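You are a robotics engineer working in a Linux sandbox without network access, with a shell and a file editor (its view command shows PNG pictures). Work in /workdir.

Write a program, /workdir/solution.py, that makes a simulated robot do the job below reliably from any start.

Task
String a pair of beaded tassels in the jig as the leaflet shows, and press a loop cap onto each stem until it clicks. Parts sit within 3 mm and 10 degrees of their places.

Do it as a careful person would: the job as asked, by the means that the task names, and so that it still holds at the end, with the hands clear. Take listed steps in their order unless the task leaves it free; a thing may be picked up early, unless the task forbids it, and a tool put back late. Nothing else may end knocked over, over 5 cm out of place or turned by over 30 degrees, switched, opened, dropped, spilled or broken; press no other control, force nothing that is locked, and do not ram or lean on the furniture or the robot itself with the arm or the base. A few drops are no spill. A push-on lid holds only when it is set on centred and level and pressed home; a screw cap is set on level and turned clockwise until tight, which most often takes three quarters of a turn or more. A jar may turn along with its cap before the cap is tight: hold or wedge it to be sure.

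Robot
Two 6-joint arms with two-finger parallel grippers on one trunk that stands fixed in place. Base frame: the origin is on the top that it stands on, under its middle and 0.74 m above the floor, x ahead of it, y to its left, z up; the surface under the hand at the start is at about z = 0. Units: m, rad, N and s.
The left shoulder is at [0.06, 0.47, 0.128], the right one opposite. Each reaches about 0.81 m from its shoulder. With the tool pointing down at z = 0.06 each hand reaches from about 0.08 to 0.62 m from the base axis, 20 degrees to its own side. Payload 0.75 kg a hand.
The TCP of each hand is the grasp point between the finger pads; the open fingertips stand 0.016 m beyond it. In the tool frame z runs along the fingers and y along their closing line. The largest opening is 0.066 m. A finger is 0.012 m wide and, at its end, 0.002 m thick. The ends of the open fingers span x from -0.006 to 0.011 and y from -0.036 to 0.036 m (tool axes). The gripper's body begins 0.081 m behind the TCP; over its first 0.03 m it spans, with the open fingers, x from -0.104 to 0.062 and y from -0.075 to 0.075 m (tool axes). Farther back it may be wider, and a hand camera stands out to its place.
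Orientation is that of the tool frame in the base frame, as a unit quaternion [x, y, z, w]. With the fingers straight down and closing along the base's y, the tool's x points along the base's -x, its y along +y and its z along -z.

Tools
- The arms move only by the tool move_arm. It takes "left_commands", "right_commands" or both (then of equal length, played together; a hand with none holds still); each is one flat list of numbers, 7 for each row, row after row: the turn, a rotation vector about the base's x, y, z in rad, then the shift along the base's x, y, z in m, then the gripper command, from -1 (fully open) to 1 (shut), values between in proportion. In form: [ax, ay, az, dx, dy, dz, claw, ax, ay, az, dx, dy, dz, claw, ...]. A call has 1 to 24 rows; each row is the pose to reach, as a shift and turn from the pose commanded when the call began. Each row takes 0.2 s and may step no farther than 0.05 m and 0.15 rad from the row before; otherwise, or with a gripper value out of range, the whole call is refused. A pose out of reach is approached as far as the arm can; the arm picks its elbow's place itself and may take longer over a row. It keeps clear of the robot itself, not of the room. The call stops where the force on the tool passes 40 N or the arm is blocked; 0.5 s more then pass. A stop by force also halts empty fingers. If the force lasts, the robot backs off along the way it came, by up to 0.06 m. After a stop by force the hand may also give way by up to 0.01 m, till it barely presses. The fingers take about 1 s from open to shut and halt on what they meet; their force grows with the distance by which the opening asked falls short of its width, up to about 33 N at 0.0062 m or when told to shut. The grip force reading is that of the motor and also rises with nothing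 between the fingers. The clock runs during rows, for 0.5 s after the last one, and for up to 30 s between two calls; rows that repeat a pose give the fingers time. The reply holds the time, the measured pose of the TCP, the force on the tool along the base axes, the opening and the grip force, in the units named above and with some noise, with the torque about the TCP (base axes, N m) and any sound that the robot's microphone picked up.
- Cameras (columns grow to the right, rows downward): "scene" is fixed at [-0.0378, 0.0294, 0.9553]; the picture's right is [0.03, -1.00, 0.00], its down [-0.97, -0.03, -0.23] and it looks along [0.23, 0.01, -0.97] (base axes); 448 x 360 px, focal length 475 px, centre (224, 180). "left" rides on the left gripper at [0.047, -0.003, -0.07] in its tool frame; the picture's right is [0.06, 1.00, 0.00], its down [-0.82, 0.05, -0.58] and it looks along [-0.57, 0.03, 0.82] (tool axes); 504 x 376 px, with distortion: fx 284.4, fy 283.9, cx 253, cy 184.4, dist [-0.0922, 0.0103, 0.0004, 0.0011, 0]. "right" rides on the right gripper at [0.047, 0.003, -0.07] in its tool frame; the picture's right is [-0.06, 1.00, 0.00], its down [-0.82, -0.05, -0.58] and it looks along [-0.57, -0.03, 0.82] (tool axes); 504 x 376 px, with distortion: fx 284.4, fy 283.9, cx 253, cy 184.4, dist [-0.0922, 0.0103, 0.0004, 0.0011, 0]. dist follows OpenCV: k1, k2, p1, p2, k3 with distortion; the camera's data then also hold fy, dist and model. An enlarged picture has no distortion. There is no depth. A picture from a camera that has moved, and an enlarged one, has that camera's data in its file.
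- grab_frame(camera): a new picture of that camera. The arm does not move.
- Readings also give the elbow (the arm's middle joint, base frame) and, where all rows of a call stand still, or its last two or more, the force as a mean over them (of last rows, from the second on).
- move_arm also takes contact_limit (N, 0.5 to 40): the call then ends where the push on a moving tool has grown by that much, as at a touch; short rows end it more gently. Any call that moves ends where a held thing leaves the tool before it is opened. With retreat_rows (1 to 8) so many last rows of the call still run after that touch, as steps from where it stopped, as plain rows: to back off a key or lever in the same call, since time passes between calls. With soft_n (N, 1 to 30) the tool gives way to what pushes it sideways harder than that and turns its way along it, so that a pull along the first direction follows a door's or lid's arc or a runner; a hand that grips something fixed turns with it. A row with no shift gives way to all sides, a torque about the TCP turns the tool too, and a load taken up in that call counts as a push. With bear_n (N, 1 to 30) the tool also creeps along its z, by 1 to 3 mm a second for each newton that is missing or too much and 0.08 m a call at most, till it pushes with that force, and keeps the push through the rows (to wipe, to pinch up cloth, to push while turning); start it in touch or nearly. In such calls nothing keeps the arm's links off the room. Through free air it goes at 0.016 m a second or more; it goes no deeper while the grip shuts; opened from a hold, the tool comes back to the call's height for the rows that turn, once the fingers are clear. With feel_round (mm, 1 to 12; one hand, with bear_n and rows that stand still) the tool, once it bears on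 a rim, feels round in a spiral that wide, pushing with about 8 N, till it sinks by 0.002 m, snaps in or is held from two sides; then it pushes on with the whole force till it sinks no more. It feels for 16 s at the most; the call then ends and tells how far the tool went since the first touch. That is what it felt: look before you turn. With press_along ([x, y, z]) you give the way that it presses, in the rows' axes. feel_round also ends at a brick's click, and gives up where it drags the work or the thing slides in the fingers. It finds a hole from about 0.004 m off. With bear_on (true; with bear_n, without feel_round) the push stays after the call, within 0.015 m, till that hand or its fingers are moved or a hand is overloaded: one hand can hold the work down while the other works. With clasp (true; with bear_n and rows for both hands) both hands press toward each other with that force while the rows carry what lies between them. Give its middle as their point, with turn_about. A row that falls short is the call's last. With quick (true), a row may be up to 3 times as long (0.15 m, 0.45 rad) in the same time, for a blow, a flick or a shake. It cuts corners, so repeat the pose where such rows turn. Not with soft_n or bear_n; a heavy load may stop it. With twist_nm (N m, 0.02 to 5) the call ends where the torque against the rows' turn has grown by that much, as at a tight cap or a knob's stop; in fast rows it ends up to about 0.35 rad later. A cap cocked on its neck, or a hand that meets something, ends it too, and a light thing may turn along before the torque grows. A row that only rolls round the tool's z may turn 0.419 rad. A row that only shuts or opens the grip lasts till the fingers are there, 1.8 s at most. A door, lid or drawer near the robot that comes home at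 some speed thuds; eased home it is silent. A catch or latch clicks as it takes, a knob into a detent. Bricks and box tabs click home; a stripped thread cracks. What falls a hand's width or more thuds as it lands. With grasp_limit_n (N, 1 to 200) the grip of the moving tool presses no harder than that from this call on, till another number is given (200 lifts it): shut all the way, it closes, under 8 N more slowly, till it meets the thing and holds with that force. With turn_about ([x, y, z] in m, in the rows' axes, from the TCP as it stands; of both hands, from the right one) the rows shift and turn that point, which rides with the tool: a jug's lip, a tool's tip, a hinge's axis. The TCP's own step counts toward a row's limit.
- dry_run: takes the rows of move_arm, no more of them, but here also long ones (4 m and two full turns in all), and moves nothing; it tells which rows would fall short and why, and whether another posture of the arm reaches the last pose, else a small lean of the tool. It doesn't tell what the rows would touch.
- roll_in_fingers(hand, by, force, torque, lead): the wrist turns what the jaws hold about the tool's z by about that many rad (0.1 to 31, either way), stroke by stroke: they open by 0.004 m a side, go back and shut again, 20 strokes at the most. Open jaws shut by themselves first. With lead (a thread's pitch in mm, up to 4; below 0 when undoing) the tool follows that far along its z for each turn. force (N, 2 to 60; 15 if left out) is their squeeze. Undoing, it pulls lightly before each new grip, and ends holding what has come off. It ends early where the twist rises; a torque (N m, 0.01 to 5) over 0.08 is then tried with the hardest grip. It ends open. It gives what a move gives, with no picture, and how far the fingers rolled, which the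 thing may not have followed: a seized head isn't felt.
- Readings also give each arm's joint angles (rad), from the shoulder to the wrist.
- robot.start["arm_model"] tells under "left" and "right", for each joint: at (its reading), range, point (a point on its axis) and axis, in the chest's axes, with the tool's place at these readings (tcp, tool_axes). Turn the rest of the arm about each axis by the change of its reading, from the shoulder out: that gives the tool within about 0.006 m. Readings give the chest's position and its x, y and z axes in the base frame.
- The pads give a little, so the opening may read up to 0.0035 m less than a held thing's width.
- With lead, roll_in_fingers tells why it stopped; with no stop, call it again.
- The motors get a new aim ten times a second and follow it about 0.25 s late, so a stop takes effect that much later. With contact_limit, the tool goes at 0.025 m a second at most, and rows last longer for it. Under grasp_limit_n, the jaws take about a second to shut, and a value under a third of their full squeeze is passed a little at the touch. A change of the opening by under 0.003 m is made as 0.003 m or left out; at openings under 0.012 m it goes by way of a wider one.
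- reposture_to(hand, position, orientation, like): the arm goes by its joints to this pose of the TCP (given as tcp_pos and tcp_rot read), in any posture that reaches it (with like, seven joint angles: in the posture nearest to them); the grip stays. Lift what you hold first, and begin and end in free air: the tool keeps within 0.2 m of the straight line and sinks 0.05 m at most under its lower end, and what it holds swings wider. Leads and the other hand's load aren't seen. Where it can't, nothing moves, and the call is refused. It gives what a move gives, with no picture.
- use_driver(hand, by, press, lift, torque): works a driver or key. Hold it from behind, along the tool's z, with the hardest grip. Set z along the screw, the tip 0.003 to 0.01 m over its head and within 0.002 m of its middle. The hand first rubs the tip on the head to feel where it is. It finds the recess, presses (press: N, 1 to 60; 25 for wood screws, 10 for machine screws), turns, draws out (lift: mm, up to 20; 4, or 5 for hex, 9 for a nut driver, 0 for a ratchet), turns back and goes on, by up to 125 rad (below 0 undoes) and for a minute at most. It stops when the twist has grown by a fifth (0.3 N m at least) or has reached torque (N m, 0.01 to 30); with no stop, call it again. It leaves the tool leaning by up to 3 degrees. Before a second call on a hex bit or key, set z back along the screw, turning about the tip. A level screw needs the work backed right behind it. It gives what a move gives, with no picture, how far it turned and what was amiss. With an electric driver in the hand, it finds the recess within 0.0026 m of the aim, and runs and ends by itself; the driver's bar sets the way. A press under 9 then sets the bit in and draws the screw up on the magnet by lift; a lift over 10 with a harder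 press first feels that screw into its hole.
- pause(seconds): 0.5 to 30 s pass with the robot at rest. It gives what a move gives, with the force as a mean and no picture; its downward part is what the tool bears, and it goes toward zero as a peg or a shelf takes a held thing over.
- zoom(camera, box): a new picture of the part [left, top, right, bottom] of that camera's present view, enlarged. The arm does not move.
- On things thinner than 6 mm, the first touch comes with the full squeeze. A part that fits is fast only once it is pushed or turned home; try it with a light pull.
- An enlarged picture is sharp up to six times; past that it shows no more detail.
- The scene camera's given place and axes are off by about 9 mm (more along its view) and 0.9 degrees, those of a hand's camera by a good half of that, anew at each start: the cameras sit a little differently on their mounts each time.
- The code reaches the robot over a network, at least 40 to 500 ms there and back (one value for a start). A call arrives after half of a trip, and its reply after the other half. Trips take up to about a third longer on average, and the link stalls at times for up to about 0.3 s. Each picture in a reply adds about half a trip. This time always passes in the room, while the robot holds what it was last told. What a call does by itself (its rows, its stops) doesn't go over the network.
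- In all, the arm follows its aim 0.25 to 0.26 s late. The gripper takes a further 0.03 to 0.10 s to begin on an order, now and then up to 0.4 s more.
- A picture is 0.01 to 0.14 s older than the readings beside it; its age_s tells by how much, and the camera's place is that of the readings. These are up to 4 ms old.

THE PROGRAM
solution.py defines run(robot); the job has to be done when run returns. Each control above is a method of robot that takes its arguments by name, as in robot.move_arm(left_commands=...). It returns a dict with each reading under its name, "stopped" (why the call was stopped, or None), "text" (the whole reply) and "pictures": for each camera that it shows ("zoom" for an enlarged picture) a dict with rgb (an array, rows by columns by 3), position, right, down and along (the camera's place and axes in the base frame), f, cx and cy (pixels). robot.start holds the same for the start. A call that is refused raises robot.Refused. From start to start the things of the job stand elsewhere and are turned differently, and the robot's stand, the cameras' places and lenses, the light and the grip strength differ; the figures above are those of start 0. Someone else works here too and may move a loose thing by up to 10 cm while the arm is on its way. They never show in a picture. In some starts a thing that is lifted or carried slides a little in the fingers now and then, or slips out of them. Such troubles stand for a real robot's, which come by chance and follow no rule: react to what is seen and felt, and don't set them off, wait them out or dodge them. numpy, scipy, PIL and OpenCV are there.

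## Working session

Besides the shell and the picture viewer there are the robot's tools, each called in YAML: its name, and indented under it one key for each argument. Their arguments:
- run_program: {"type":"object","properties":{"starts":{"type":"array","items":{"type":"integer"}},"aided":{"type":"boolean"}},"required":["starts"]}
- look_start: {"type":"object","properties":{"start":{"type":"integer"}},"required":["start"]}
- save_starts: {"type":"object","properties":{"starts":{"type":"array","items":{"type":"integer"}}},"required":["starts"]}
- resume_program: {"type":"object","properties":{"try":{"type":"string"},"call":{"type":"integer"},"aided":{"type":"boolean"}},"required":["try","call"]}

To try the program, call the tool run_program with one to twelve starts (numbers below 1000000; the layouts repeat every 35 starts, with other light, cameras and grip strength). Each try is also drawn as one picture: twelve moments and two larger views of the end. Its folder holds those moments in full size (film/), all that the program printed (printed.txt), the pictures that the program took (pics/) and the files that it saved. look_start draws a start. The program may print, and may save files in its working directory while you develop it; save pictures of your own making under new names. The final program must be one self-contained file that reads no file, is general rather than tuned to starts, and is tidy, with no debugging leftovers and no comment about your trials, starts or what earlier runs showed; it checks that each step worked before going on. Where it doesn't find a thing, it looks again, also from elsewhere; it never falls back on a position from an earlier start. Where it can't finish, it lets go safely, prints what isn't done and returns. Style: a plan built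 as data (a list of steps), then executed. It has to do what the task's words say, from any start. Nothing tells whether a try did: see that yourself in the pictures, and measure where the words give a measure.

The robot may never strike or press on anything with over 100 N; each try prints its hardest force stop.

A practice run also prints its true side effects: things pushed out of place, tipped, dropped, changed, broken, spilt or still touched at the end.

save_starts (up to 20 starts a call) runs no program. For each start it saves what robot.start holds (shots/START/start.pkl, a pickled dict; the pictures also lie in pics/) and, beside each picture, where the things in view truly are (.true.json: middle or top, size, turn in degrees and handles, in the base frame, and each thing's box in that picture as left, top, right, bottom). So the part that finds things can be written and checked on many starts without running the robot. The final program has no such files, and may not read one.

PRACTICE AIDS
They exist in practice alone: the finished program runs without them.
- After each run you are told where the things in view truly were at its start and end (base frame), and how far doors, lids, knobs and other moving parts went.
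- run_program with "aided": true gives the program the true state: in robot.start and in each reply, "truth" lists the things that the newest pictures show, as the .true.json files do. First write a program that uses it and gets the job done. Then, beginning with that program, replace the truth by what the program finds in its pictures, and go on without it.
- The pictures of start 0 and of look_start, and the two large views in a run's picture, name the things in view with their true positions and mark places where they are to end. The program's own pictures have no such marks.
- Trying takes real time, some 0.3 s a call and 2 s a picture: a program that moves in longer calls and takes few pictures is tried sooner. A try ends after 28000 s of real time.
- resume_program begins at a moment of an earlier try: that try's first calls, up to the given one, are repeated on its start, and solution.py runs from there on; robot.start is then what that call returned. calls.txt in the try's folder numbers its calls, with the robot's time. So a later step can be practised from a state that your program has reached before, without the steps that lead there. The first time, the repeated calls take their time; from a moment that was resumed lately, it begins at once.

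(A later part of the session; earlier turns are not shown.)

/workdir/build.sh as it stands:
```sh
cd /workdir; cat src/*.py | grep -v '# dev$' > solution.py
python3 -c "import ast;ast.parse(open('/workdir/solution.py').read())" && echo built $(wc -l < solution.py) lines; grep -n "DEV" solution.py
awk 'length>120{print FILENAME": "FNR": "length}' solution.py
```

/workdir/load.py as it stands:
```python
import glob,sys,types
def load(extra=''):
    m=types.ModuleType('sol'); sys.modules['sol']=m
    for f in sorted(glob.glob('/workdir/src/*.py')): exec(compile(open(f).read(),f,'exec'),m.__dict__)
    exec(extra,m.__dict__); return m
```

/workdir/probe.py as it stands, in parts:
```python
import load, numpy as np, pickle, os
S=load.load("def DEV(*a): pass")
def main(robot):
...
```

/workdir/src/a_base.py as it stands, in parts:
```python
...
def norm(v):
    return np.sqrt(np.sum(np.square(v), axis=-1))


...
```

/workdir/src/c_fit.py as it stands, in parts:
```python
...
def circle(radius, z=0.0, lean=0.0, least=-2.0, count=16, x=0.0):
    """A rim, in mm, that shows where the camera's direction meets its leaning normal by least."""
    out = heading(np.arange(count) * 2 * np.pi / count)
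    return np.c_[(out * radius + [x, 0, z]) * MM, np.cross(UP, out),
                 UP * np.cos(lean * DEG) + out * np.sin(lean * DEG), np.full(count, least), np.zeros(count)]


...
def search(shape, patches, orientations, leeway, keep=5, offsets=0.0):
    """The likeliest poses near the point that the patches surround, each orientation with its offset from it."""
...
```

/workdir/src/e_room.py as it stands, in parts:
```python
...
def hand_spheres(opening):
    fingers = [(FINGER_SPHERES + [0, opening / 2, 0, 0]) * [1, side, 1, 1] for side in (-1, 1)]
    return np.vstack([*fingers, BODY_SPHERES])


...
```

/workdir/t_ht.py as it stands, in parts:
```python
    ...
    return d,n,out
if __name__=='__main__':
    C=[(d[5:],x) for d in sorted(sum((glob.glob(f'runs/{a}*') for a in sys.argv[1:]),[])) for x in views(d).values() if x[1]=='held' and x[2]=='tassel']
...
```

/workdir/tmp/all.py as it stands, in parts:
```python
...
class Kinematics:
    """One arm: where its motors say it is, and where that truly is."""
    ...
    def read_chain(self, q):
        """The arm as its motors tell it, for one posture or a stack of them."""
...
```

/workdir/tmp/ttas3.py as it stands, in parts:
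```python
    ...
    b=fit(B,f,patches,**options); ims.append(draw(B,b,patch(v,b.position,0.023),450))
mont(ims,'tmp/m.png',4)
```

run_program:
  starts: [1,2]
  aided: true

```text
start 1: the program ran to its end; ended at 97 s after 451 calls; force stops 0; side effects: none; picture: runs/047_start1/film.png
truly, at the start (base frame, m): tassel jig middle [0.235, 0.021, 0.021], turned 56.0 degrees; pink tassel middle [0.309, 0.311, 0.09], turned 90.0 degrees; brass bell cap middle [0.253, 0.311, 0.016], turned 90.0 degrees; pink silk ball middle [0.325, 0.267, 0.02], turned 60.0 degrees; green drum bead middle [0.272, 0.147, 0.011], turned 76.0 degrees; stone spacer middle [0.343, 0.173, 0.008], turned -79.0 degrees; pink tassel middle [0.309, -0.231, 0.09], turned 90.0 degrees; brass bell cap middle [0.229, -0.266, 0.013], turned -156.0 degrees; pink silk ball middle [0.197, -0.175, 0.02], turned 90.0 degrees; stone spacer middle [0.197, -0.119, 0.013], turned 90.0 degrees; green drum bead middle [0.353, -0.102, 0.01], turned 89.0 degrees; stone spacer middle [0.179, -0.245, 0.013], turned 117.0 degrees; pearl bead middle [0.146, -0.129, 0.008], turned 13.0 degrees; brass loop cap middle [0.214, 0.178, 0.015], turned 69.0 degrees; brass loop cap middle [0.253, -0.175, 0.02], turned 90.0 degrees; blue silk ball middle [0.253, 0.199, 0.02], turned 90.0 degrees
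truly, at the end (base frame, m): tassel jig middle [0.235, 0.021, 0.021], turned 56.0 degrees; pink tassel middle [0.309, 0.311, 0.09], turned 90.0 degrees; brass bell cap middle [0.253, 0.311, 0.016], turned 90.0 degrees; pink silk ball middle [0.325, 0.267, 0.02], turned 60.0 degrees; green drum bead middle [0.272, 0.147, 0.011], turned 76.0 degrees; stone spacer middle [0.343, 0.173, 0.008], turned -79.0 degrees; pink tassel middle [0.309, -0.231, 0.09], turned 90.0 degrees; brass bell cap middle [0.229, -0.266, 0.013], turned -156.0 degrees; pink silk ball middle [0.197, -0.175, 0.02], turned 90.0 degrees; stone spacer middle [0.197, -0.119, 0.013], turned 90.0 degrees; green drum bead middle [0.353, -0.102, 0.01], turned 89.0 degrees; stone spacer middle [0.179, -0.245, 0.013], turned 117.0 degrees; pearl bead middle [0.146, -0.129, 0.008], turned 13.0 degrees; brass loop cap middle [0.214, 0.178, 0.015], turned 69.0 degrees; brass loop cap middle [0.253, -0.175, 0.02], turned 90.0 degrees; blue silk ball middle [0.253, 0.199, 0.02], turned 90.0 degrees
k ball', 'centre': [0.325, 0.267, 0.02], 'size': [0.026, 0.026, 0.023], 'yaw': 60.0, 'tilt': 0, 'foot_top_z': [0.008, 0.031]}, {'name': 'green drum bead', 'centre': [0.272, 0.147, 0.011], 'size': [0.02, 0.02, 0.022], 'yaw': 76.0, 'tilt': 0, 'foot_top_z': [0.0, 0.022]}, {'name': 'stone spacer', 'centre': [0.343, 0.173, 0.008], 'size': [0.018, 0.018, 0.009], 'yaw': -79.0, 'tilt': 35, 'foot_top_z': [-0.002, 0.018]}, {'name': 'pink tassel', 'centre': [0.309, -0.231, 0.09], 'size': [0.026, 0.026, 0.164], 'yaw': 90.0, 'tilt': 0, 'foot_top_z': [0.008, 0.172]}, {'name': 'brass bell cap', 'centre': [0.229, -0.266, 0.013], 'size': [0.025, 0.025, 0.016], 'yaw': -156.0, 'tilt': 29, 'foot_top_z': [-0.003, 0.028]}, {'name': 'pink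 silk ball', 'centre': [0.197, -0.175, 0.02], 'size': [0.026, 0.026, 0.023], 'yaw': 90.0, 'tilt': 0, 'foot_top_z': [0.008, 0.031]}, {'name': 'stone spacer', 'centre': [0.197, -0.119, 0.013], 'size': [0.018, 0.018, 0.009], 'yaw': 90.0, 'tilt': 0, 'foot_top_z': [0.008, 0.017]}, {'name': 'green drum bead', 'centre': [0.353, -0.102, 0.01], 'size': [0.02, 0.02, 0.022], 'yaw': 89.0, 'tilt': 90, 'foot_top_z': [-0.004, 0.024]}, {'name': 'stone spacer', 'centre': [0.179, -0.245, 0.013], 'size': [0.018, 0.018, 0.009], 'yaw': 117.0, 'tilt': 0, 'foot_top_z': [0.008, 0.017]}, {'name': 'pearl bead', 'centre': [0.146, -0.129, 0.008], 'size': [0.017, 0.017, 0.014], 'yaw': 13.0, 'tilt': 134, 'foot_top_z': [-0.004, 0.02]}, {'name': 'brass loop cap', 'centre': [0.214, 0.178, 0.015], 'size': [0.013, 0.013, 0.024], 'yaw': 69.0, 'tilt': 90, 'foot_top_z': [0.008, 0.021]}, {'name': 'brass loop cap', 'centre': [0.253, -0.175, 0.02], 'size': [0.013, 0.013, 0.024], 'yaw': 90.0, 'tilt': 0, 'foot_top_z': [0.008, 0.032]}, {'name': 'blue silk ball', 'centre': [0.253, 0.199, 0.02], 'size': [0.026, 0.026, 0.023], 'yaw': 90.0, 'tilt': 0, 'foot_top_z': [0.008, 0.031]}], 'pictures': {}}
every row is in reach
every row is in reach
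left hand would fall short: row 20 (row 20: the arm would meet the robot's body; short by 0.005 m and 0.0 rad; no clear posture reaches the last pose from here; it does with the tool turned by [-0.052, 0.262, 0.0] rad about the base axes)
left hand would fall short: row 20 (row 20: the arm would meet the robot's body; short by 0.019 m and 0.0 rad; no clear posture reaches the last pose from here)
left hand would fall short: row 20 (row 20: the arm would meet the robot's body; short by 0.013 m and 0.0 rad; no clear posture reaches the last pose from here)

start 2: the program ran to its end; ended at 29 s after 451 calls; force stops 0; side effects: none; picture: runs/047_start2/film.png
truly, at the start (base frame, m): tassel jig middle [0.247, -0.012, 0.021], turned -180.0 degrees; pink tassel middle [0.359, 0.261, 0.09], turned 90.0 degrees; brass bell cap middle [0.303, 0.261, 0.016], turned 90.0 degrees; pink silk ball middle [0.359, 0.205, 0.02], turned 90.0 degrees; stone spacer middle [0.18, 0.253, 0.005], turned 1.0 degrees; green drum bead middle [0.231, 0.097, 0.01], turned -1.0 degrees; stone spacer middle [0.361, 0.164, 0.013], turned -74.0 degrees; pearl bead middle [0.25, 0.246, 0.015], turned -4.0 degrees; pink tassel middle [0.359, -0.281, 0.09], turned 90.0 degrees; brass bell cap middle [0.303, -0.281, 0.016], turned 90.0 degrees; pink silk ball middle [0.343, -0.212, 0.02], turned 172.0 degrees; stone spacer middle [0.242, -0.127, 0.005], turned 135.0 degrees; green drum bead middle [0.232, -0.305, 0.019], turned 10.0 degrees; stone spacer middle [0.213, -0.185, 0.008], turned 8.0 degrees; pearl bead middle [0.308, -0.316, 0.007], turned -17.0 degrees; brass loop cap middle [0.234, 0.176, 0.015], turned 42.0 degrees
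truly, at the end (base frame, m): tassel jig middle [0.247, -0.012, 0.021], turned -180.0 degrees; pink tassel middle [0.359, 0.261, 0.09], turned 90.0 degrees; brass bell cap middle [0.303, 0.261, 0.016], turned 90.0 degrees; pink silk ball middle [0.359, 0.205, 0.02], turned 90.0 degrees; stone spacer middle [0.18, 0.253, 0.005], turned 1.0 degrees; green drum bead middle [0.231, 0.097, 0.01], turned -1.0 degrees; stone spacer middle [0.361, 0.164, 0.013], turned -74.0 degrees; pearl bead middle [0.25, 0.246, 0.015], turned -4.0 degrees; pink tassel middle [0.359, -0.281, 0.09], turned 90.0 degrees; brass bell cap middle [0.303, -0.281, 0.016], turned 90.0 degrees; pink silk ball middle [0.343, -0.212, 0.02], turned 172.0 degrees; stone spacer middle [0.242, -0.127, 0.005], turned 135.0 degrees; green drum bead middle [0.232, -0.305, 0.019], turned 10.0 degrees; stone spacer middle [0.213, -0.185, 0.008], turned 8.0 degrees; pearl bead middle [0.308, -0.316, 0.007], turned -17.0 degrees; brass loop cap middle [0.234, 0.176, 0.015], turned 42.0 degrees
', 'centre': [0.303, 0.261, 0.016], 'size': [0.025, 0.025, 0.016], 'yaw': 90.0, 'tilt': 0, 'foot_top_z': [0.008, 0.024]}, {'name': 'pink silk ball', 'centre': [0.359, 0.205, 0.02], 'size': [0.026, 0.026, 0.023], 'yaw': 90.0, 'tilt': 0, 'foot_top_z': [0.008, 0.031]}, {'name': 'stone spacer', 'centre': [0.18, 0.253, 0.005], 'size': [0.018, 0.018, 0.009], 'yaw': 1.0, 'tilt': 0, 'foot_top_z': [0.0, 0.009]}, {'name': 'green drum bead', 'centre': [0.231, 0.097, 0.01], 'size': [0.02, 0.02, 0.022], 'yaw': -1.0, 'tilt': 90, 'foot_top_z': [-0.002, 0.021]}, {'name': 'stone spacer', 'centre': [0.361, 0.164, 0.013], 'size': [0.018, 0.018, 0.009], 'yaw': -74.0, 'tilt': 0, 'foot_top_z': [0.008, 0.017]}, {'name': 'pearl bead', 'centre':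 [0.25, 0.246, 0.015], 'size': [0.017, 0.017, 0.014], 'yaw': -4.0, 'tilt': 0, 'foot_top_z': [0.008, 0.022]}, {'name': 'pink tassel', 'centre': [0.359, -0.281, 0.09], 'size': [0.026, 0.026, 0.164], 'yaw': 90.0, 'tilt': 0, 'foot_top_z': [0.008, 0.172]}, {'name': 'brass bell cap', 'centre': [0.303, -0.281, 0.016], 'size': [0.025, 0.025, 0.016], 'yaw': 90.0, 'tilt': 0, 'foot_top_z': [0.008, 0.024]}, {'name': 'pink silk ball', 'centre': [0.343, -0.212, 0.02], 'size': [0.026, 0.026, 0.023], 'yaw': 172.0, 'tilt': 0, 'foot_top_z': [0.008, 0.031]}, {'name': 'stone spacer', 'centre': [0.242, -0.127, 0.005], 'size': [0.018, 0.018, 0.009], 'yaw': 135.0, 'tilt': 0, 'foot_top_z': [0.0, 0.009]}, {'name': 'green drum bead', 'centre': [0.232, -0.305, 0.019], 'size': [0.02, 0.02, 0.022], 'yaw': 10.0, 'tilt': 0, 'foot_top_z': [0.008, 0.03]}, {'name': 'stone spacer', 'centre': [0.213, -0.185, 0.008], 'size': [0.018, 0.018, 0.009], 'yaw': 8.0, 'tilt': 34, 'foot_top_z': [-0.001, 0.018]}, {'name': 'pearl bead', 'centre': [0.308, -0.316, 0.007], 'size': [0.017, 0.017, 0.014], 'yaw': -17.0, 'tilt': 0, 'foot_top_z': [0.0, 0.014]}, {'name': 'brass loop cap', 'centre': [0.234, 0.176, 0.015], 'size': [0.013, 0.013, 0.024], 'yaw': 42.0, 'tilt': 90, 'foot_top_z': [0.008, 0.021]}], 'pictures': {}}
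left hand would fall short: row 12, 13, 14, 15 (row 12: joint 6 at its end (1 is at the shoulder); short by 0.003 m and 0.07 rad; another posture of the arm reaches the last pose)
left hand would fall short: row 20 (row 20: the arm would meet the robot's body; short by 0.008 m and 0.0 rad; no clear posture reaches the last pose from here; it does with the tool turned by [0.0, 0.227, 0.14] rad about the base axes)
every row is in reach
every row is in reach
every row is in reach
```

```bash
cd /workdir && sh build.sh
```

```text
built 2142 lines
```

```bash
cd /workdir && export PYTHONPATH=.:tmp:$PYTHONPATH && head -8 runs/047_start1/printed.txt | cut -c1-200; cat > tmp/pr.py <<'EOF'
import load,pickle,numpy as np,re,collections
S=load.load("def DEV(*a): pass")
data=[]
for s in (1,2):
    d,out=pickle.load(open(f'runs/047_start{s}/probe.pkl','rb'))
    k=S.Kinematics.__new__(S.Kinematics); k.__dict__=d
    for q,rows,t in out:
        m=re.search(r'row ([\d, ]+) \(row (\d+): ([^;]+); short by ([\d.]+) m and ([\d.]+)',t)
        data.append((q,rows,t,m))
if __name__=='__main__':
    print(collections.Counter((m.group(3)[:40] if m else t[:30]) for q,r,t,m in data))
    print(collections.Counter((m.group(2)) for q,r,t,m in data if m and 'body' in t))
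    ok=np.array([q for q,r,t,m in data if 'every row' in t]); bad=np.array([r[int(m.group(2))-1] for q,r,t,m in data if m and 'body' in m.group(3)])
    import matplotlib; matplotlib.use('Agg'); import matplotlib.pyplot as plt
    def feats(q):
        c=k.read_chain(q)
        H=c.tcp[:,None]+S.hand_spheres(0.03)[:,:3]@c.tool.transpose(0,2,1); R=S.hand_spheres(0.03)[:,3]
        rad=(np.hypot(*(H[...,:2]-k.shoulder[:2]).transpose(2,0,1))-R)
        return dict(q1=q[:,1],q2=q[:,2],q4=q[:,4],q3=q[:,3],q5=q[:,5],wr=S.norm((c.wrist-k.shoulder)[:,:2]),wz=c.wrist[:,2],tr=S.norm((c.tcp-k.shoulder)[:,:2]),tz=c.tcp[:,2],minrad=rad.min(1),q0=q[:,0])
    A,B=feats(ok),feats(bad)
    pairs=[('q1','q2'),('wr','wz'),('tr','tz'),('minrad','tz'),('q2','q4'),('q5','minrad'),('tr','q0'),('minrad','wr')]
    fig,ax=plt.subplots(2,4,figsize=(16,9))
    for a,(u,v) in zip(ax.ravel(),pairs):
        a.plot(A[u],A[v],'g.',ms=3); a.plot(B[u],B[v],'rx',ms=4); a.set_xlabel(u); a.set_ylabel(v)
    plt.tight_layout(); plt.savefig('tmp/m.png',dpi=90)
EOF
python3 tmp/pr.py
```

```text
[[-3.05433  3.05433]
 [-1.81514  1.22173]
 [ 0.03491  3.10669]
 [-3.05433  3.05433]
 [-1.8326   2.19911]
 [-3.05433  3.05433]] [0.0601 0.4699 0.1278] [0.05955794 0.         0.30000512] 0.30001439965441656 0.19972325853540443
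{'stopped': None, 'text': "left hand would fall short: row 18, 19, 20 (row 18: the arm would meet the robot's body; short by 0.01 m and 0.0 rad; no clear posture reaches the last pose from here)", 'le
{'stopped': None, 'text': 'left hand would fall short: row 12, 13, 14, 15, 16, 17, 18, 19, 20 (row 12: joint 6 at its end (1 is at the shoulder); short by 0.006 m and 1.326 rad; no clear posture reach
Counter({'every row is in reach': 472, "the arm would meet the robot's body": 305, 'joint 6 at its end (1 is at the shoulder': 123})
Counter({'20': 114, '19': 90, '18': 67, '17': 23, '16': 6, '10': 2, '12': 2, '11': 1})Traceback (most recent call last):
  File "/workdir/tmp/pr.py", line 14, in <module>
    import matplotlib; matplotlib.use('Agg'); import matplotlib.pyplot as plt
    ^^^^^^^^^^^^^^^^^
ModuleNotFoundError: No module named 'matplotlib'
```

View /workdir/tmp/m.png

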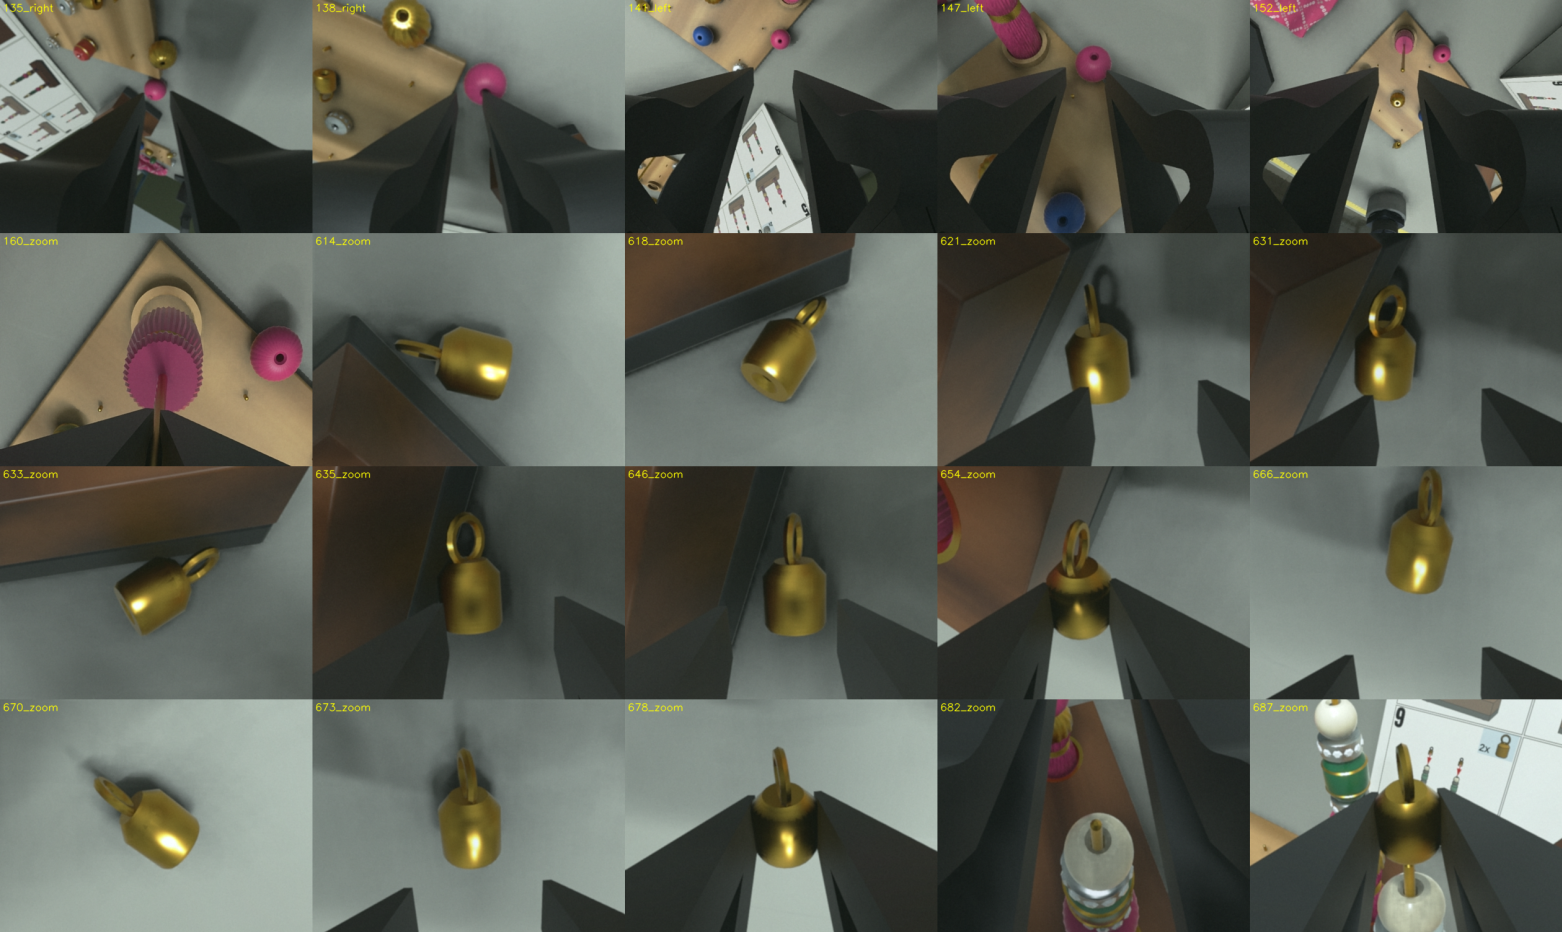

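```bash
cd /workdir && export PYTHONPATH=.:tmp:$PYTHONPATH && cat > tmp/pr2.py <<'EOF'
from pr import *
import cv2
ok=[];bad=[];short=[]
for q,r,t,m in data:
    if 'every row' in t: ok+=list(r[15:])
    elif m and 'body' in m.group(3):
        i=int(m.group(2))-1
        if i<13: continue
        ok+=list(r[15:i]); bad.append(r[i]); short.append(float(m.group(4)))
ok,bad,short=np.array(ok),np.array(bad),np.array(short)
def feats(q):
    c=k.read_chain(q); hs=S.hand_spheres(0.066)
    H=c.tcp[:,None]+hs[:,:3]@c.tool.transpose(0,2,1); R=hs[:,3]
    rad=(np.hypot(*(H[...,:2]-k.shoulder[:2]).transpose(2,0,1))-R)
    cols=np.array(S.ROBOT_COLUMNS)
    aside=np.hypot(H[...,None,0]-cols[:,0],H[...,None,1]-cols[:,1])-cols[:,2]; above=H[...,None,2]-cols[:,3]
    dist=(np.hypot(np.maximum(aside,0),np.maximum(above,0))+np.minimum(np.maximum(aside,above),0)).min(-1)-R
    return dict(q1=q[:,1],q2=q[:,2],q4=q[:,4],q3=q[:,3],q5=q[:,5],wr=S.norm((c.wrist-k.shoulder)[:,:2]),wz=c.wrist[:,2],tr=S.norm((c.tcp-k.shoulder)[:,:2]),tz=c.tcp[:,2],minrad=rad.min(1),q0=q[:,0],model=dist.min(1))
def scatter(A,B,pairs,out='tmp/m.png'):
    im=np.full((2*450,4*400,3),255,np.uint8)
    for n,(u,v) in enumerate(pairs):
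        x0,y0=(n%4)*400+30,(n//4)*450+20
        ux=np.r_[A[u],B[u]]; vy=np.r_[A[v],B[v]]
        f=lambda a,b:(int(x0+350*(a-ux.min())/np.ptp(ux)),int(y0+390*(1-(b-vy.min())/np.ptp(vy))))
        for a,b in zip(A[u],A[v]): cv2.circle(im,f(a,b),1,(0,160,0),-1)
        for a,b in zip(B[u],B[v]): cv2.circle(im,f(a,b),2,(0,0,255),-1)
        cv2.putText(im,f'{u} {ux.min():.3f}..{ux.max():.3f} | {v} {vy.min():.3f}..{vy.max():.3f}',(x0-20,y0+415),0,0.48,(0,0,0),1)
    cv2.imwrite(out,im)
if __name__=='__main__':
    A,B=feats(ok),feats(bad)
    scatter(A,B,[('q1','q2'),('wr','wz'),('tr','tz'),('model','tz'),('q2','q4'),('q5','model'),('tr','q0'),('model','wr')])
    print(np.percentile(B['model']*1e3,[0,10,50,90,100]))
EOF
python3 tmp/pr2.py
```

```text
[-98.72820602 -51.18379993 -17.78741055   4.56852437  20.70333273]
```

View /workdir/tmp/m.png

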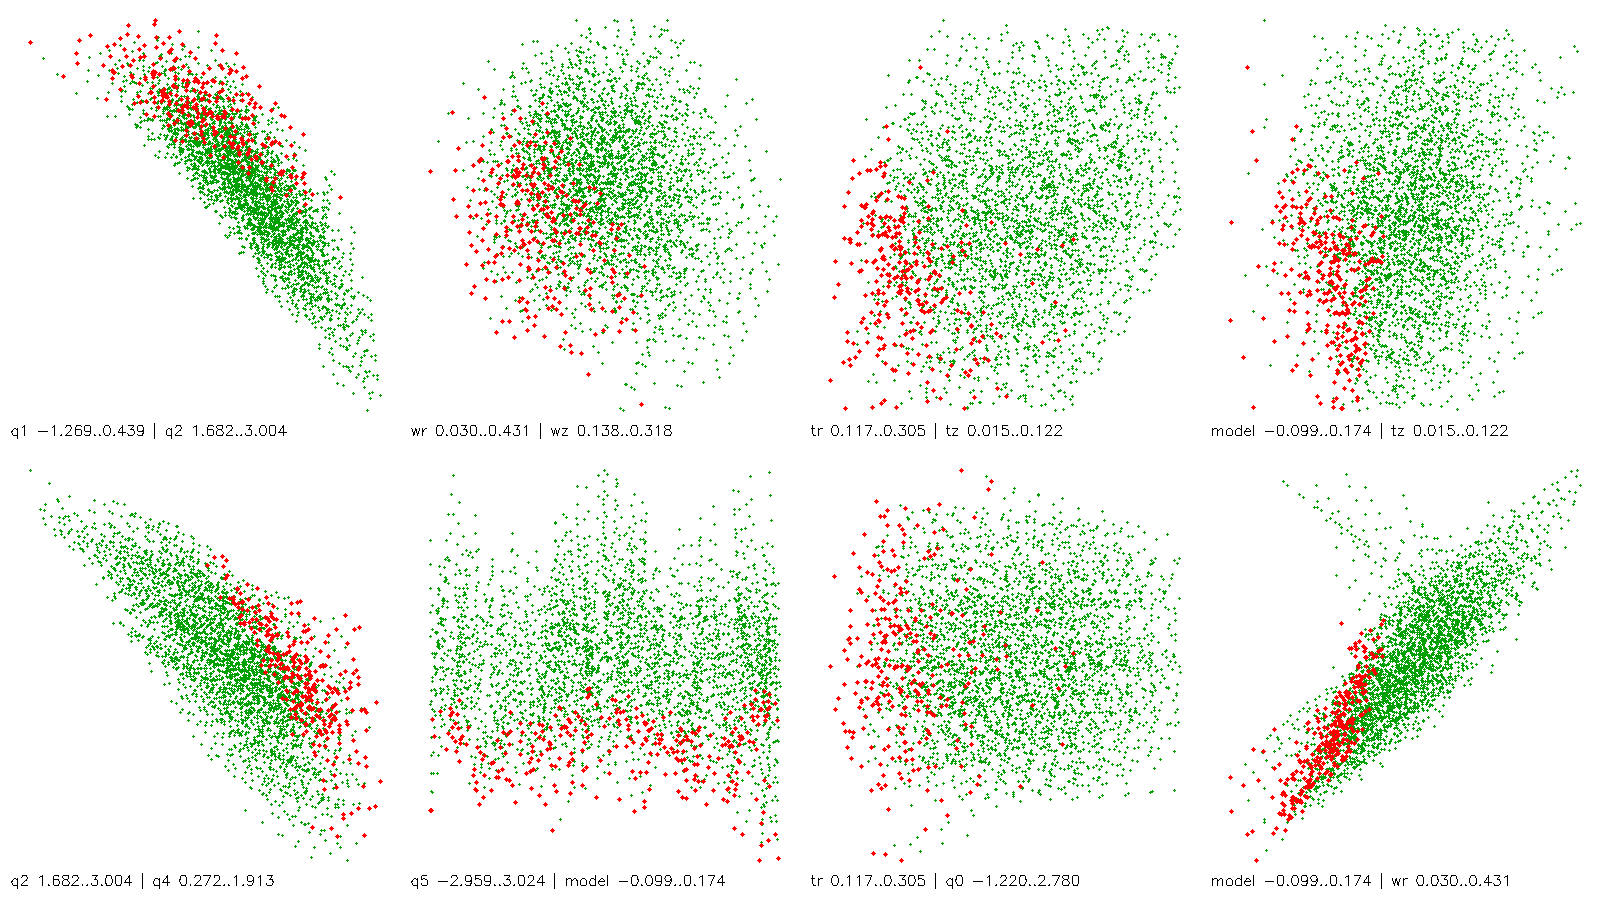

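```bash
cd /workdir && export PYTHONPATH=.:tmp:$PYTHONPATH && cat > tmp/pr3.py <<'EOF'
from pr2 import *
from scipy.optimize import minimize
near=feats(ok)['model']<0.05
Q=np.vstack([ok[near],bad]); y=np.r_[np.ones(near.sum()),-np.ones(len(bad))]
c=k.read_chain(Q)
def gap(p,K,mode):
    sp=p[:4*K].reshape(K,4); z1=p[4*K]
    H=c.tcp[:,None]+sp[:,:3]@c.tool.transpose(0,2,1)
    rad=np.hypot(H[...,0]-k.shoulder[0]-p[4*K+1],H[...,1]-k.shoulder[1]-p[4*K+2])
    if mode==0: d=np.hypot(rad,np.maximum(H[...,2]-z1,0))
    else: d=np.hypot(rad,H[...,2]-z1)
    return (d-sp[:,3]).min(1)
def loss(p,K,mode,s=0.002):
    g=gap(p/100,K,mode); return np.sum(np.logaddexp(0,-y*g/s)*np.where(y<0,2,1))
rng=np.random.default_rng(0)
for K in (1,2,3,4):
  for mode in (0,):
    best=None
    for t in range(6):
        p=np.r_[np.c_[rng.normal(size=(K,2))*3,rng.uniform(-15,0,K),np.full(K,14)].ravel(),5,0,0]
        r=minimize(loss,p,args=(K,mode,0.006),method='L-BFGS-B'); r=minimize(loss,r.x,args=(K,mode),method='L-BFGS-B')
        if best is None or r.fun<best.fun: best=r
    g=gap(best.x/100,K,mode)
    print(K,mode,round(best.fun),'false ok',((g>0)&(y<0)).sum(),'false bad',((g<0)&(y>0)).sum(),'worst',g[y<0].max()*1e3,g[y>0].min()*1e3); print(np.round(best.x[:4*K].reshape(K,4)*10),np.round(best.x[4*K:]*10))
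EOF
time python3 tmp/pr3.py
```

```text
1 0 910 false ok 58 false bad 111 worst 27.637770296610437 -31.04887356745603
[[ -6.   1. -60. 209.]] [-19.  -0.   1.]
2 0 680 false ok 52 false bad 110 worst 10.387320360931069 -29.55602085851866
[[  -1.    1.  -38.  183.]
 [ -13.   -2. -115.  210.]] [ 0.  1. -1.]
3 0 412 false ok 33 false bad 73 worst 12.638386139292802 -19.6506009306677
[[ -15.    1. -134.  205.]
 [   2.   31.  -25.  150.]
 [   4.  -32.  -29.  152.]] [12.  1. -1.]
4 0 339 false ok 30 false bad 68 worst 12.769246430860527 -18.44724486354704
[[   2.   33.  -24.  144.]
 [   9.  -35.   -3.  129.]
 [  -6.  -33.  -73.  161.]
 [ -16.    8. -140.  197.]] [22.  2. -2.]
real	0m28.406s
user	0m55.212s
sys	0m0.104s
```

```bash
cd /workdir && export PYTHONPATH=.:tmp:$PYTHONPATH && cat > tmp/pr4.py <<'EOF'
from pr2 import *
from scipy.optimize import minimize
near=feats(ok)['model']<0.05
Q=np.vstack([ok[near],bad]); y=np.r_[np.ones(near.sum()),-np.ones(len(bad))]
c=k.read_chain(Q)
sp=np.array([[2,33,-24,144],[2,-33,-24,144],[-16,0,-140,197],[-6,33,-73,161],[-6,-33,-73,161]])/1e3
H=c.tcp[:,None]+sp[:,:3]@c.tool.transpose(0,2,1)-k.shoulder*[1,1,0]
d=np.hypot(np.hypot(H[...,0],H[...,1]),np.maximum(H[...,2]-0.022,0))-sp[:,3]
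g=d.min(1); w=d.argmin(1); P=H[np.arange(len(w)),w]
F=dict(g=g,az=np.arctan2(P[:,1],P[:,0]),z=P[:,2],w=w+np.random.rand(len(w))*0.7,q5=Q[:,5],q0=Q[:,0],q1=Q[:,1],q4=Q[:,4],q3=Q[:,3])
m=np.abs(g)<0.03
A={n:v[m&(y>0)] for n,v in F.items()};B={n:v[m&(y<0)] for n,v in F.items()}
scatter(A,B,[(n,'g') for n in ('az','z','w','q5','q0','q1','q4','q3')])
EOF
python3 tmp/pr4.py
```

```text
(no output)
```

View /workdir/tmp/m.png

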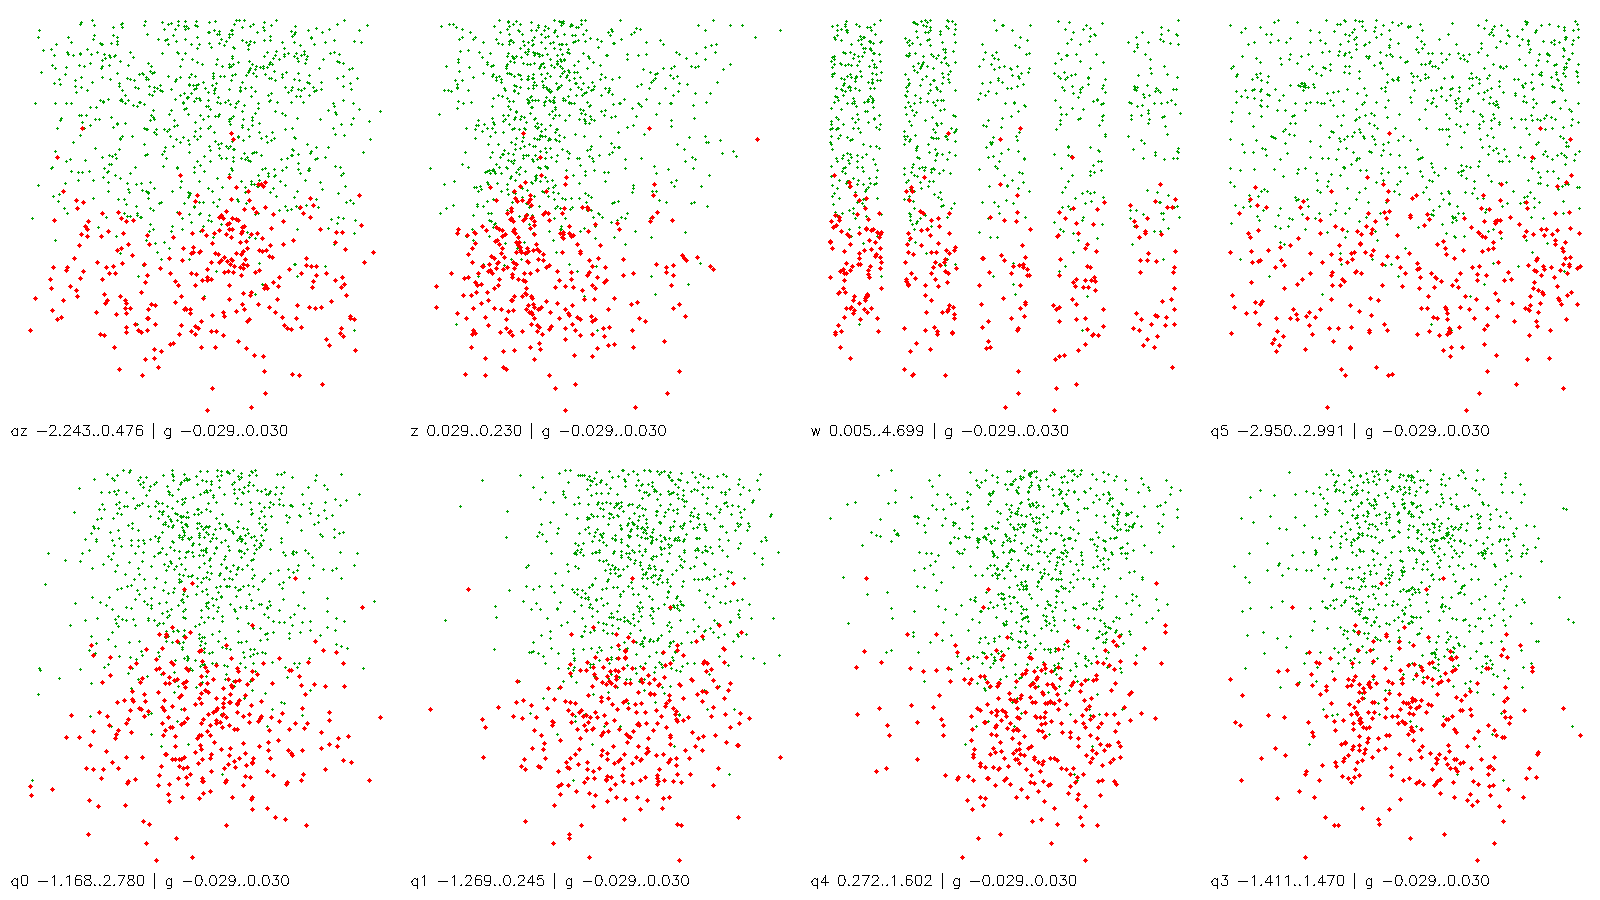

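```bash
cd /workdir && export PYTHONPATH=.:tmp:$PYTHONPATH && cat > tmp/pr3.py <<'EOF'
from pr2 import *
from scipy.optimize import minimize
near=feats(ok)['model']<0.05
Q=np.vstack([ok[near],bad]); y=np.r_[np.ones(near.sum()),-np.ones(len(bad))]
c=k.read_chain(Q)
def spheres(p,K):
    sp=p[:4*K].reshape(K,4); return np.vstack([sp,sp*[1,-1,1,1]])
def gap(p,K,parts=False):
    sp=spheres(p,K); z1,h,rr=p[4*K:4*K+3]
    H=c.tcp[:,None]+sp[:,:3]@c.tool.transpose(0,2,1)-k.shoulder*[1,1,0]
    rad=np.maximum(S.norm(np.maximum(np.abs(H[...,:2])-h,0))-abs(rr),0)
    d=np.hypot(rad,np.maximum(H[...,2]-z1,0))-sp[:,3]
    return (d,H) if parts else d.min(1)
def loss(p,K,s=0.002):
    g=gap(p/100,K); return np.sum(np.logaddexp(0,-y*g/s)*np.where(y<0,2,1))
rng=np.random.default_rng(0)
if __name__=='__main__':
  for K in (2,3,4):
    best=None
    for t in range(5):
        p=np.r_[np.c_[rng.normal(size=K)*2,rng.uniform(0,4,K),np.linspace(-14,-1,K),np.linspace(10,5,K)].ravel(),4,6,2]
        r=minimize(loss,p,args=(K,0.006),method='L-BFGS-B'); r=minimize(loss,r.x,args=(K,0.0015),method='L-BFGS-B')
        if best is None or r.fun<best.fun: best=r
    g=gap(best.x/100,K)
    print(K,round(best.fun),'false ok',((g>0)&(y<0)).sum(),'false bad',((g<0)&(y>0)).sum(),'worst',np.sort(g[y<0])[-5:].round(4)*1e3,np.sort(g[y>0])[:5].round(4)*1e3); print(np.round(best.x[:4*K].reshape(K,4)*10),np.round(best.x[4*K:]*10))
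    d,H=gap(best.x/100,K,True); w=d.argmin(1); P=H[np.arange(len(w)),w]
    F=dict(g=g,az=np.arctan2(P[:,1],P[:,0]),z=P[:,2],w=w%K+np.random.rand(len(w))*0.7,q5=Q[:,5],q0=Q[:,0],q1=Q[:,1],q4=Q[:,4],q3=Q[:,3])
    m=np.abs(g)<0.03
    A={n:v[m&(y>0)] for n,v in F.items()};B={n:v[m&(y<0)] for n,v in F.items()}
    scatter(A,B,[(n,'g') for n in ('az','z','w','q5','q0','q1','q4','q3')])
EOF
time python3 tmp/pr3.py
```

```text
2 422 false ok 34 false bad 66 worst [ 7.2  7.5  8.4  8.6 27.6] [-16.7 -14.9 -12.5 -11.9 -11.6]
[[ -13.    6. -115.  115.]
 [   2.   31.  -24.   64.]] [56. 11. 63.]
3 311 false ok 25 false bad 56 worst [ 4.5  4.6  5.6 10.3 21.2] [-13.3 -11.2  -8.9  -8.6  -8.1]
[[ -17.   -0. -139.  153.]
 [  -1.   39.  -74.  111.]
 [   1.   30.  -13.   95.]] [43. 12. 27.]
4 275 false ok 21 false bad 54 worst [ 4.2  4.6  5.8  5.8 14. ] [-10.1  -9.7  -9.5  -8.8  -8.3]
[[  -4.    2. -109.  149.]
 [ -78.    0. -130.  123.]
 [  -1.   45.  -75.  123.]
 [   2.   30.  -12.  111.]] [37. 13. 10.]
real	2m43.274s
user	5m5.620s
sys	0m0.148s
```

```bash
cd /workdir && export PYTHONPATH=.:tmp:$PYTHONPATH && cat > tmp/pr5.py <<'EOF'
from pr2 import *
from scipy.optimize import minimize
near=feats(ok)['model']<0.05
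Q=np.vstack([ok[near],bad]); y=np.r_[np.ones(near.sum()),-np.ones(len(bad))]
c=k.read_chain(Q); hs=S.hand_spheres(0.066)
H=c.tcp[:,None]+hs[:,:3]@c.tool.transpose(0,2,1)-k.shoulder*[1,1,0]
rad=np.hypot(H[...,0],H[...,1])
def gaps(p): return np.hypot(np.maximum(rad-p[0],0),np.maximum(H[...,2]-p[1],0))-p[2]-hs[:,3]
def loss(p,s): return np.sum(np.logaddexp(0,-y*gaps(p/100).min(1)/s)*np.where(y<0,2,1))
r=minimize(loss,[5,4,6],args=(0.005,),method='Nelder-Mead'); r=minimize(loss,r.x,args=(0.002,),method='Nelder-Mead')
print(r.x*10,r.fun); G=gaps(r.x/100); g=G.min(1); w=G.argmin(1)
print(np.sort(g[y<0])[-15:].round(4)*1e3,np.sort(g[y>0])[:15].round(4)*1e3)
for i in np.argsort(-np.where(y<0,g,-9))[:15]: print(np.round(hs[w[i]]*1e3), np.round(H[i,w[i]]*1e3), Q[i].round(2))
F=dict(g=g,az=np.arctan2(H[np.arange(len(w)),w,1],H[np.arange(len(w)),w,0]),z=H[np.arange(len(w)),w,2],w=hs[w,2]+np.random.rand(len(w))*0.003,q5=Q[:,5],q0=Q[:,0],q1=Q[:,1],q4=Q[:,4],q3=Q[:,3])
m=np.abs(g)<0.05
A={n:v[m&(y>0)] for n,v in F.items()};B={n:v[m&(y<0)] for n,v in F.items()}
scatter(A,B,[(n,'g') for n in ('az','z','w','q5','q0','q1','q4','q3')])
EOF
time python3 tmp/pr5.py
```

```text
[99.4276665  63.83895884 12.81271312] 390.5342691653759
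[ 1.5  1.7  1.7  1.8  2.   2.1  2.5  2.9  2.9  2.9  3.1  9.5 12.  12.4
 38.3] [-15.2 -15.1 -12.5 -11.7 -11.7 -11.3 -11.   -8.6  -8.3  -8.1  -7.5  -7.3
  -7.3  -7.1  -6.7]
[-102.    0. -118.   36.] [ 16.  -5. 151.] [ 0.57 -1.1   2.81  0.2   0.87  2.83]
[-102.    0. -118.   36.] [ 44. -26. 125.] [ 0.94 -0.67  2.82  0.5   0.85  2.24]
[-14.  47. -50.  19.] [111. -50. 102.] [ 0.12 -0.91  2.85 -0.07  0.81  2.99]
[-102.    0. -118.   36.] [ 46.  -9. 122.] [ 0.79 -1.04  2.89  0.37  0.7   2.38]
[ -9.  43. -30.  14.] [ 97. -80.  78.] [ 0.26 -0.5   2.71  0.42  0.92  1.45]
[  2.  40. -14.   9.] [ 99. -72.  73.] [ 0.62 -0.47  2.62 -0.01  1.02  1.58]
[ -2. -36.   5.   4.] [106. -43.  77.] [ 1.01 -0.76  2.72 -0.31  1.13 -1.79]
[ -6.  40. -14.   9.] [ 78. -89.  80.] [ 0.34 -0.66  2.72  0.36  1.01  1.55]
[  9. -36.   5.   4.] [ 75. -85.  77.] [ 1.08 -0.9   2.74 -0.22  1.06 -0.84]
[  9. -36.   5.   4.] [103. -56.  69.] [ 0.5  -0.39  2.54 -0.02  1.17 -1.23]
[  1.  43. -30.  14.] [106. -68.  75.] [ 0.4  -0.25  2.57  0.22  1.06  1.16]
[ -9. -43. -30.  14.] [103. -75.  71.] [ 0.59 -0.41  2.65  0.22  0.95 -2.52]
[ 11.  40. -14.   9.] [ 92. -78.  74.] [ 0.26 -0.05  2.48  0.44  1.35  0.44]
[ 19.  47. -66.  21.] [ -63. -117.   73.] [ 2.58 -0.23  2.75 -0.9   0.85  2.19]
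[ 11.  40. -14.   9.] [ 91. -71.  81.] [ 0.09 -1.27  2.93  0.57  1.25 -0.87]
real	0m2.112s
user	0m1.963s
sys	0m0.172s
```

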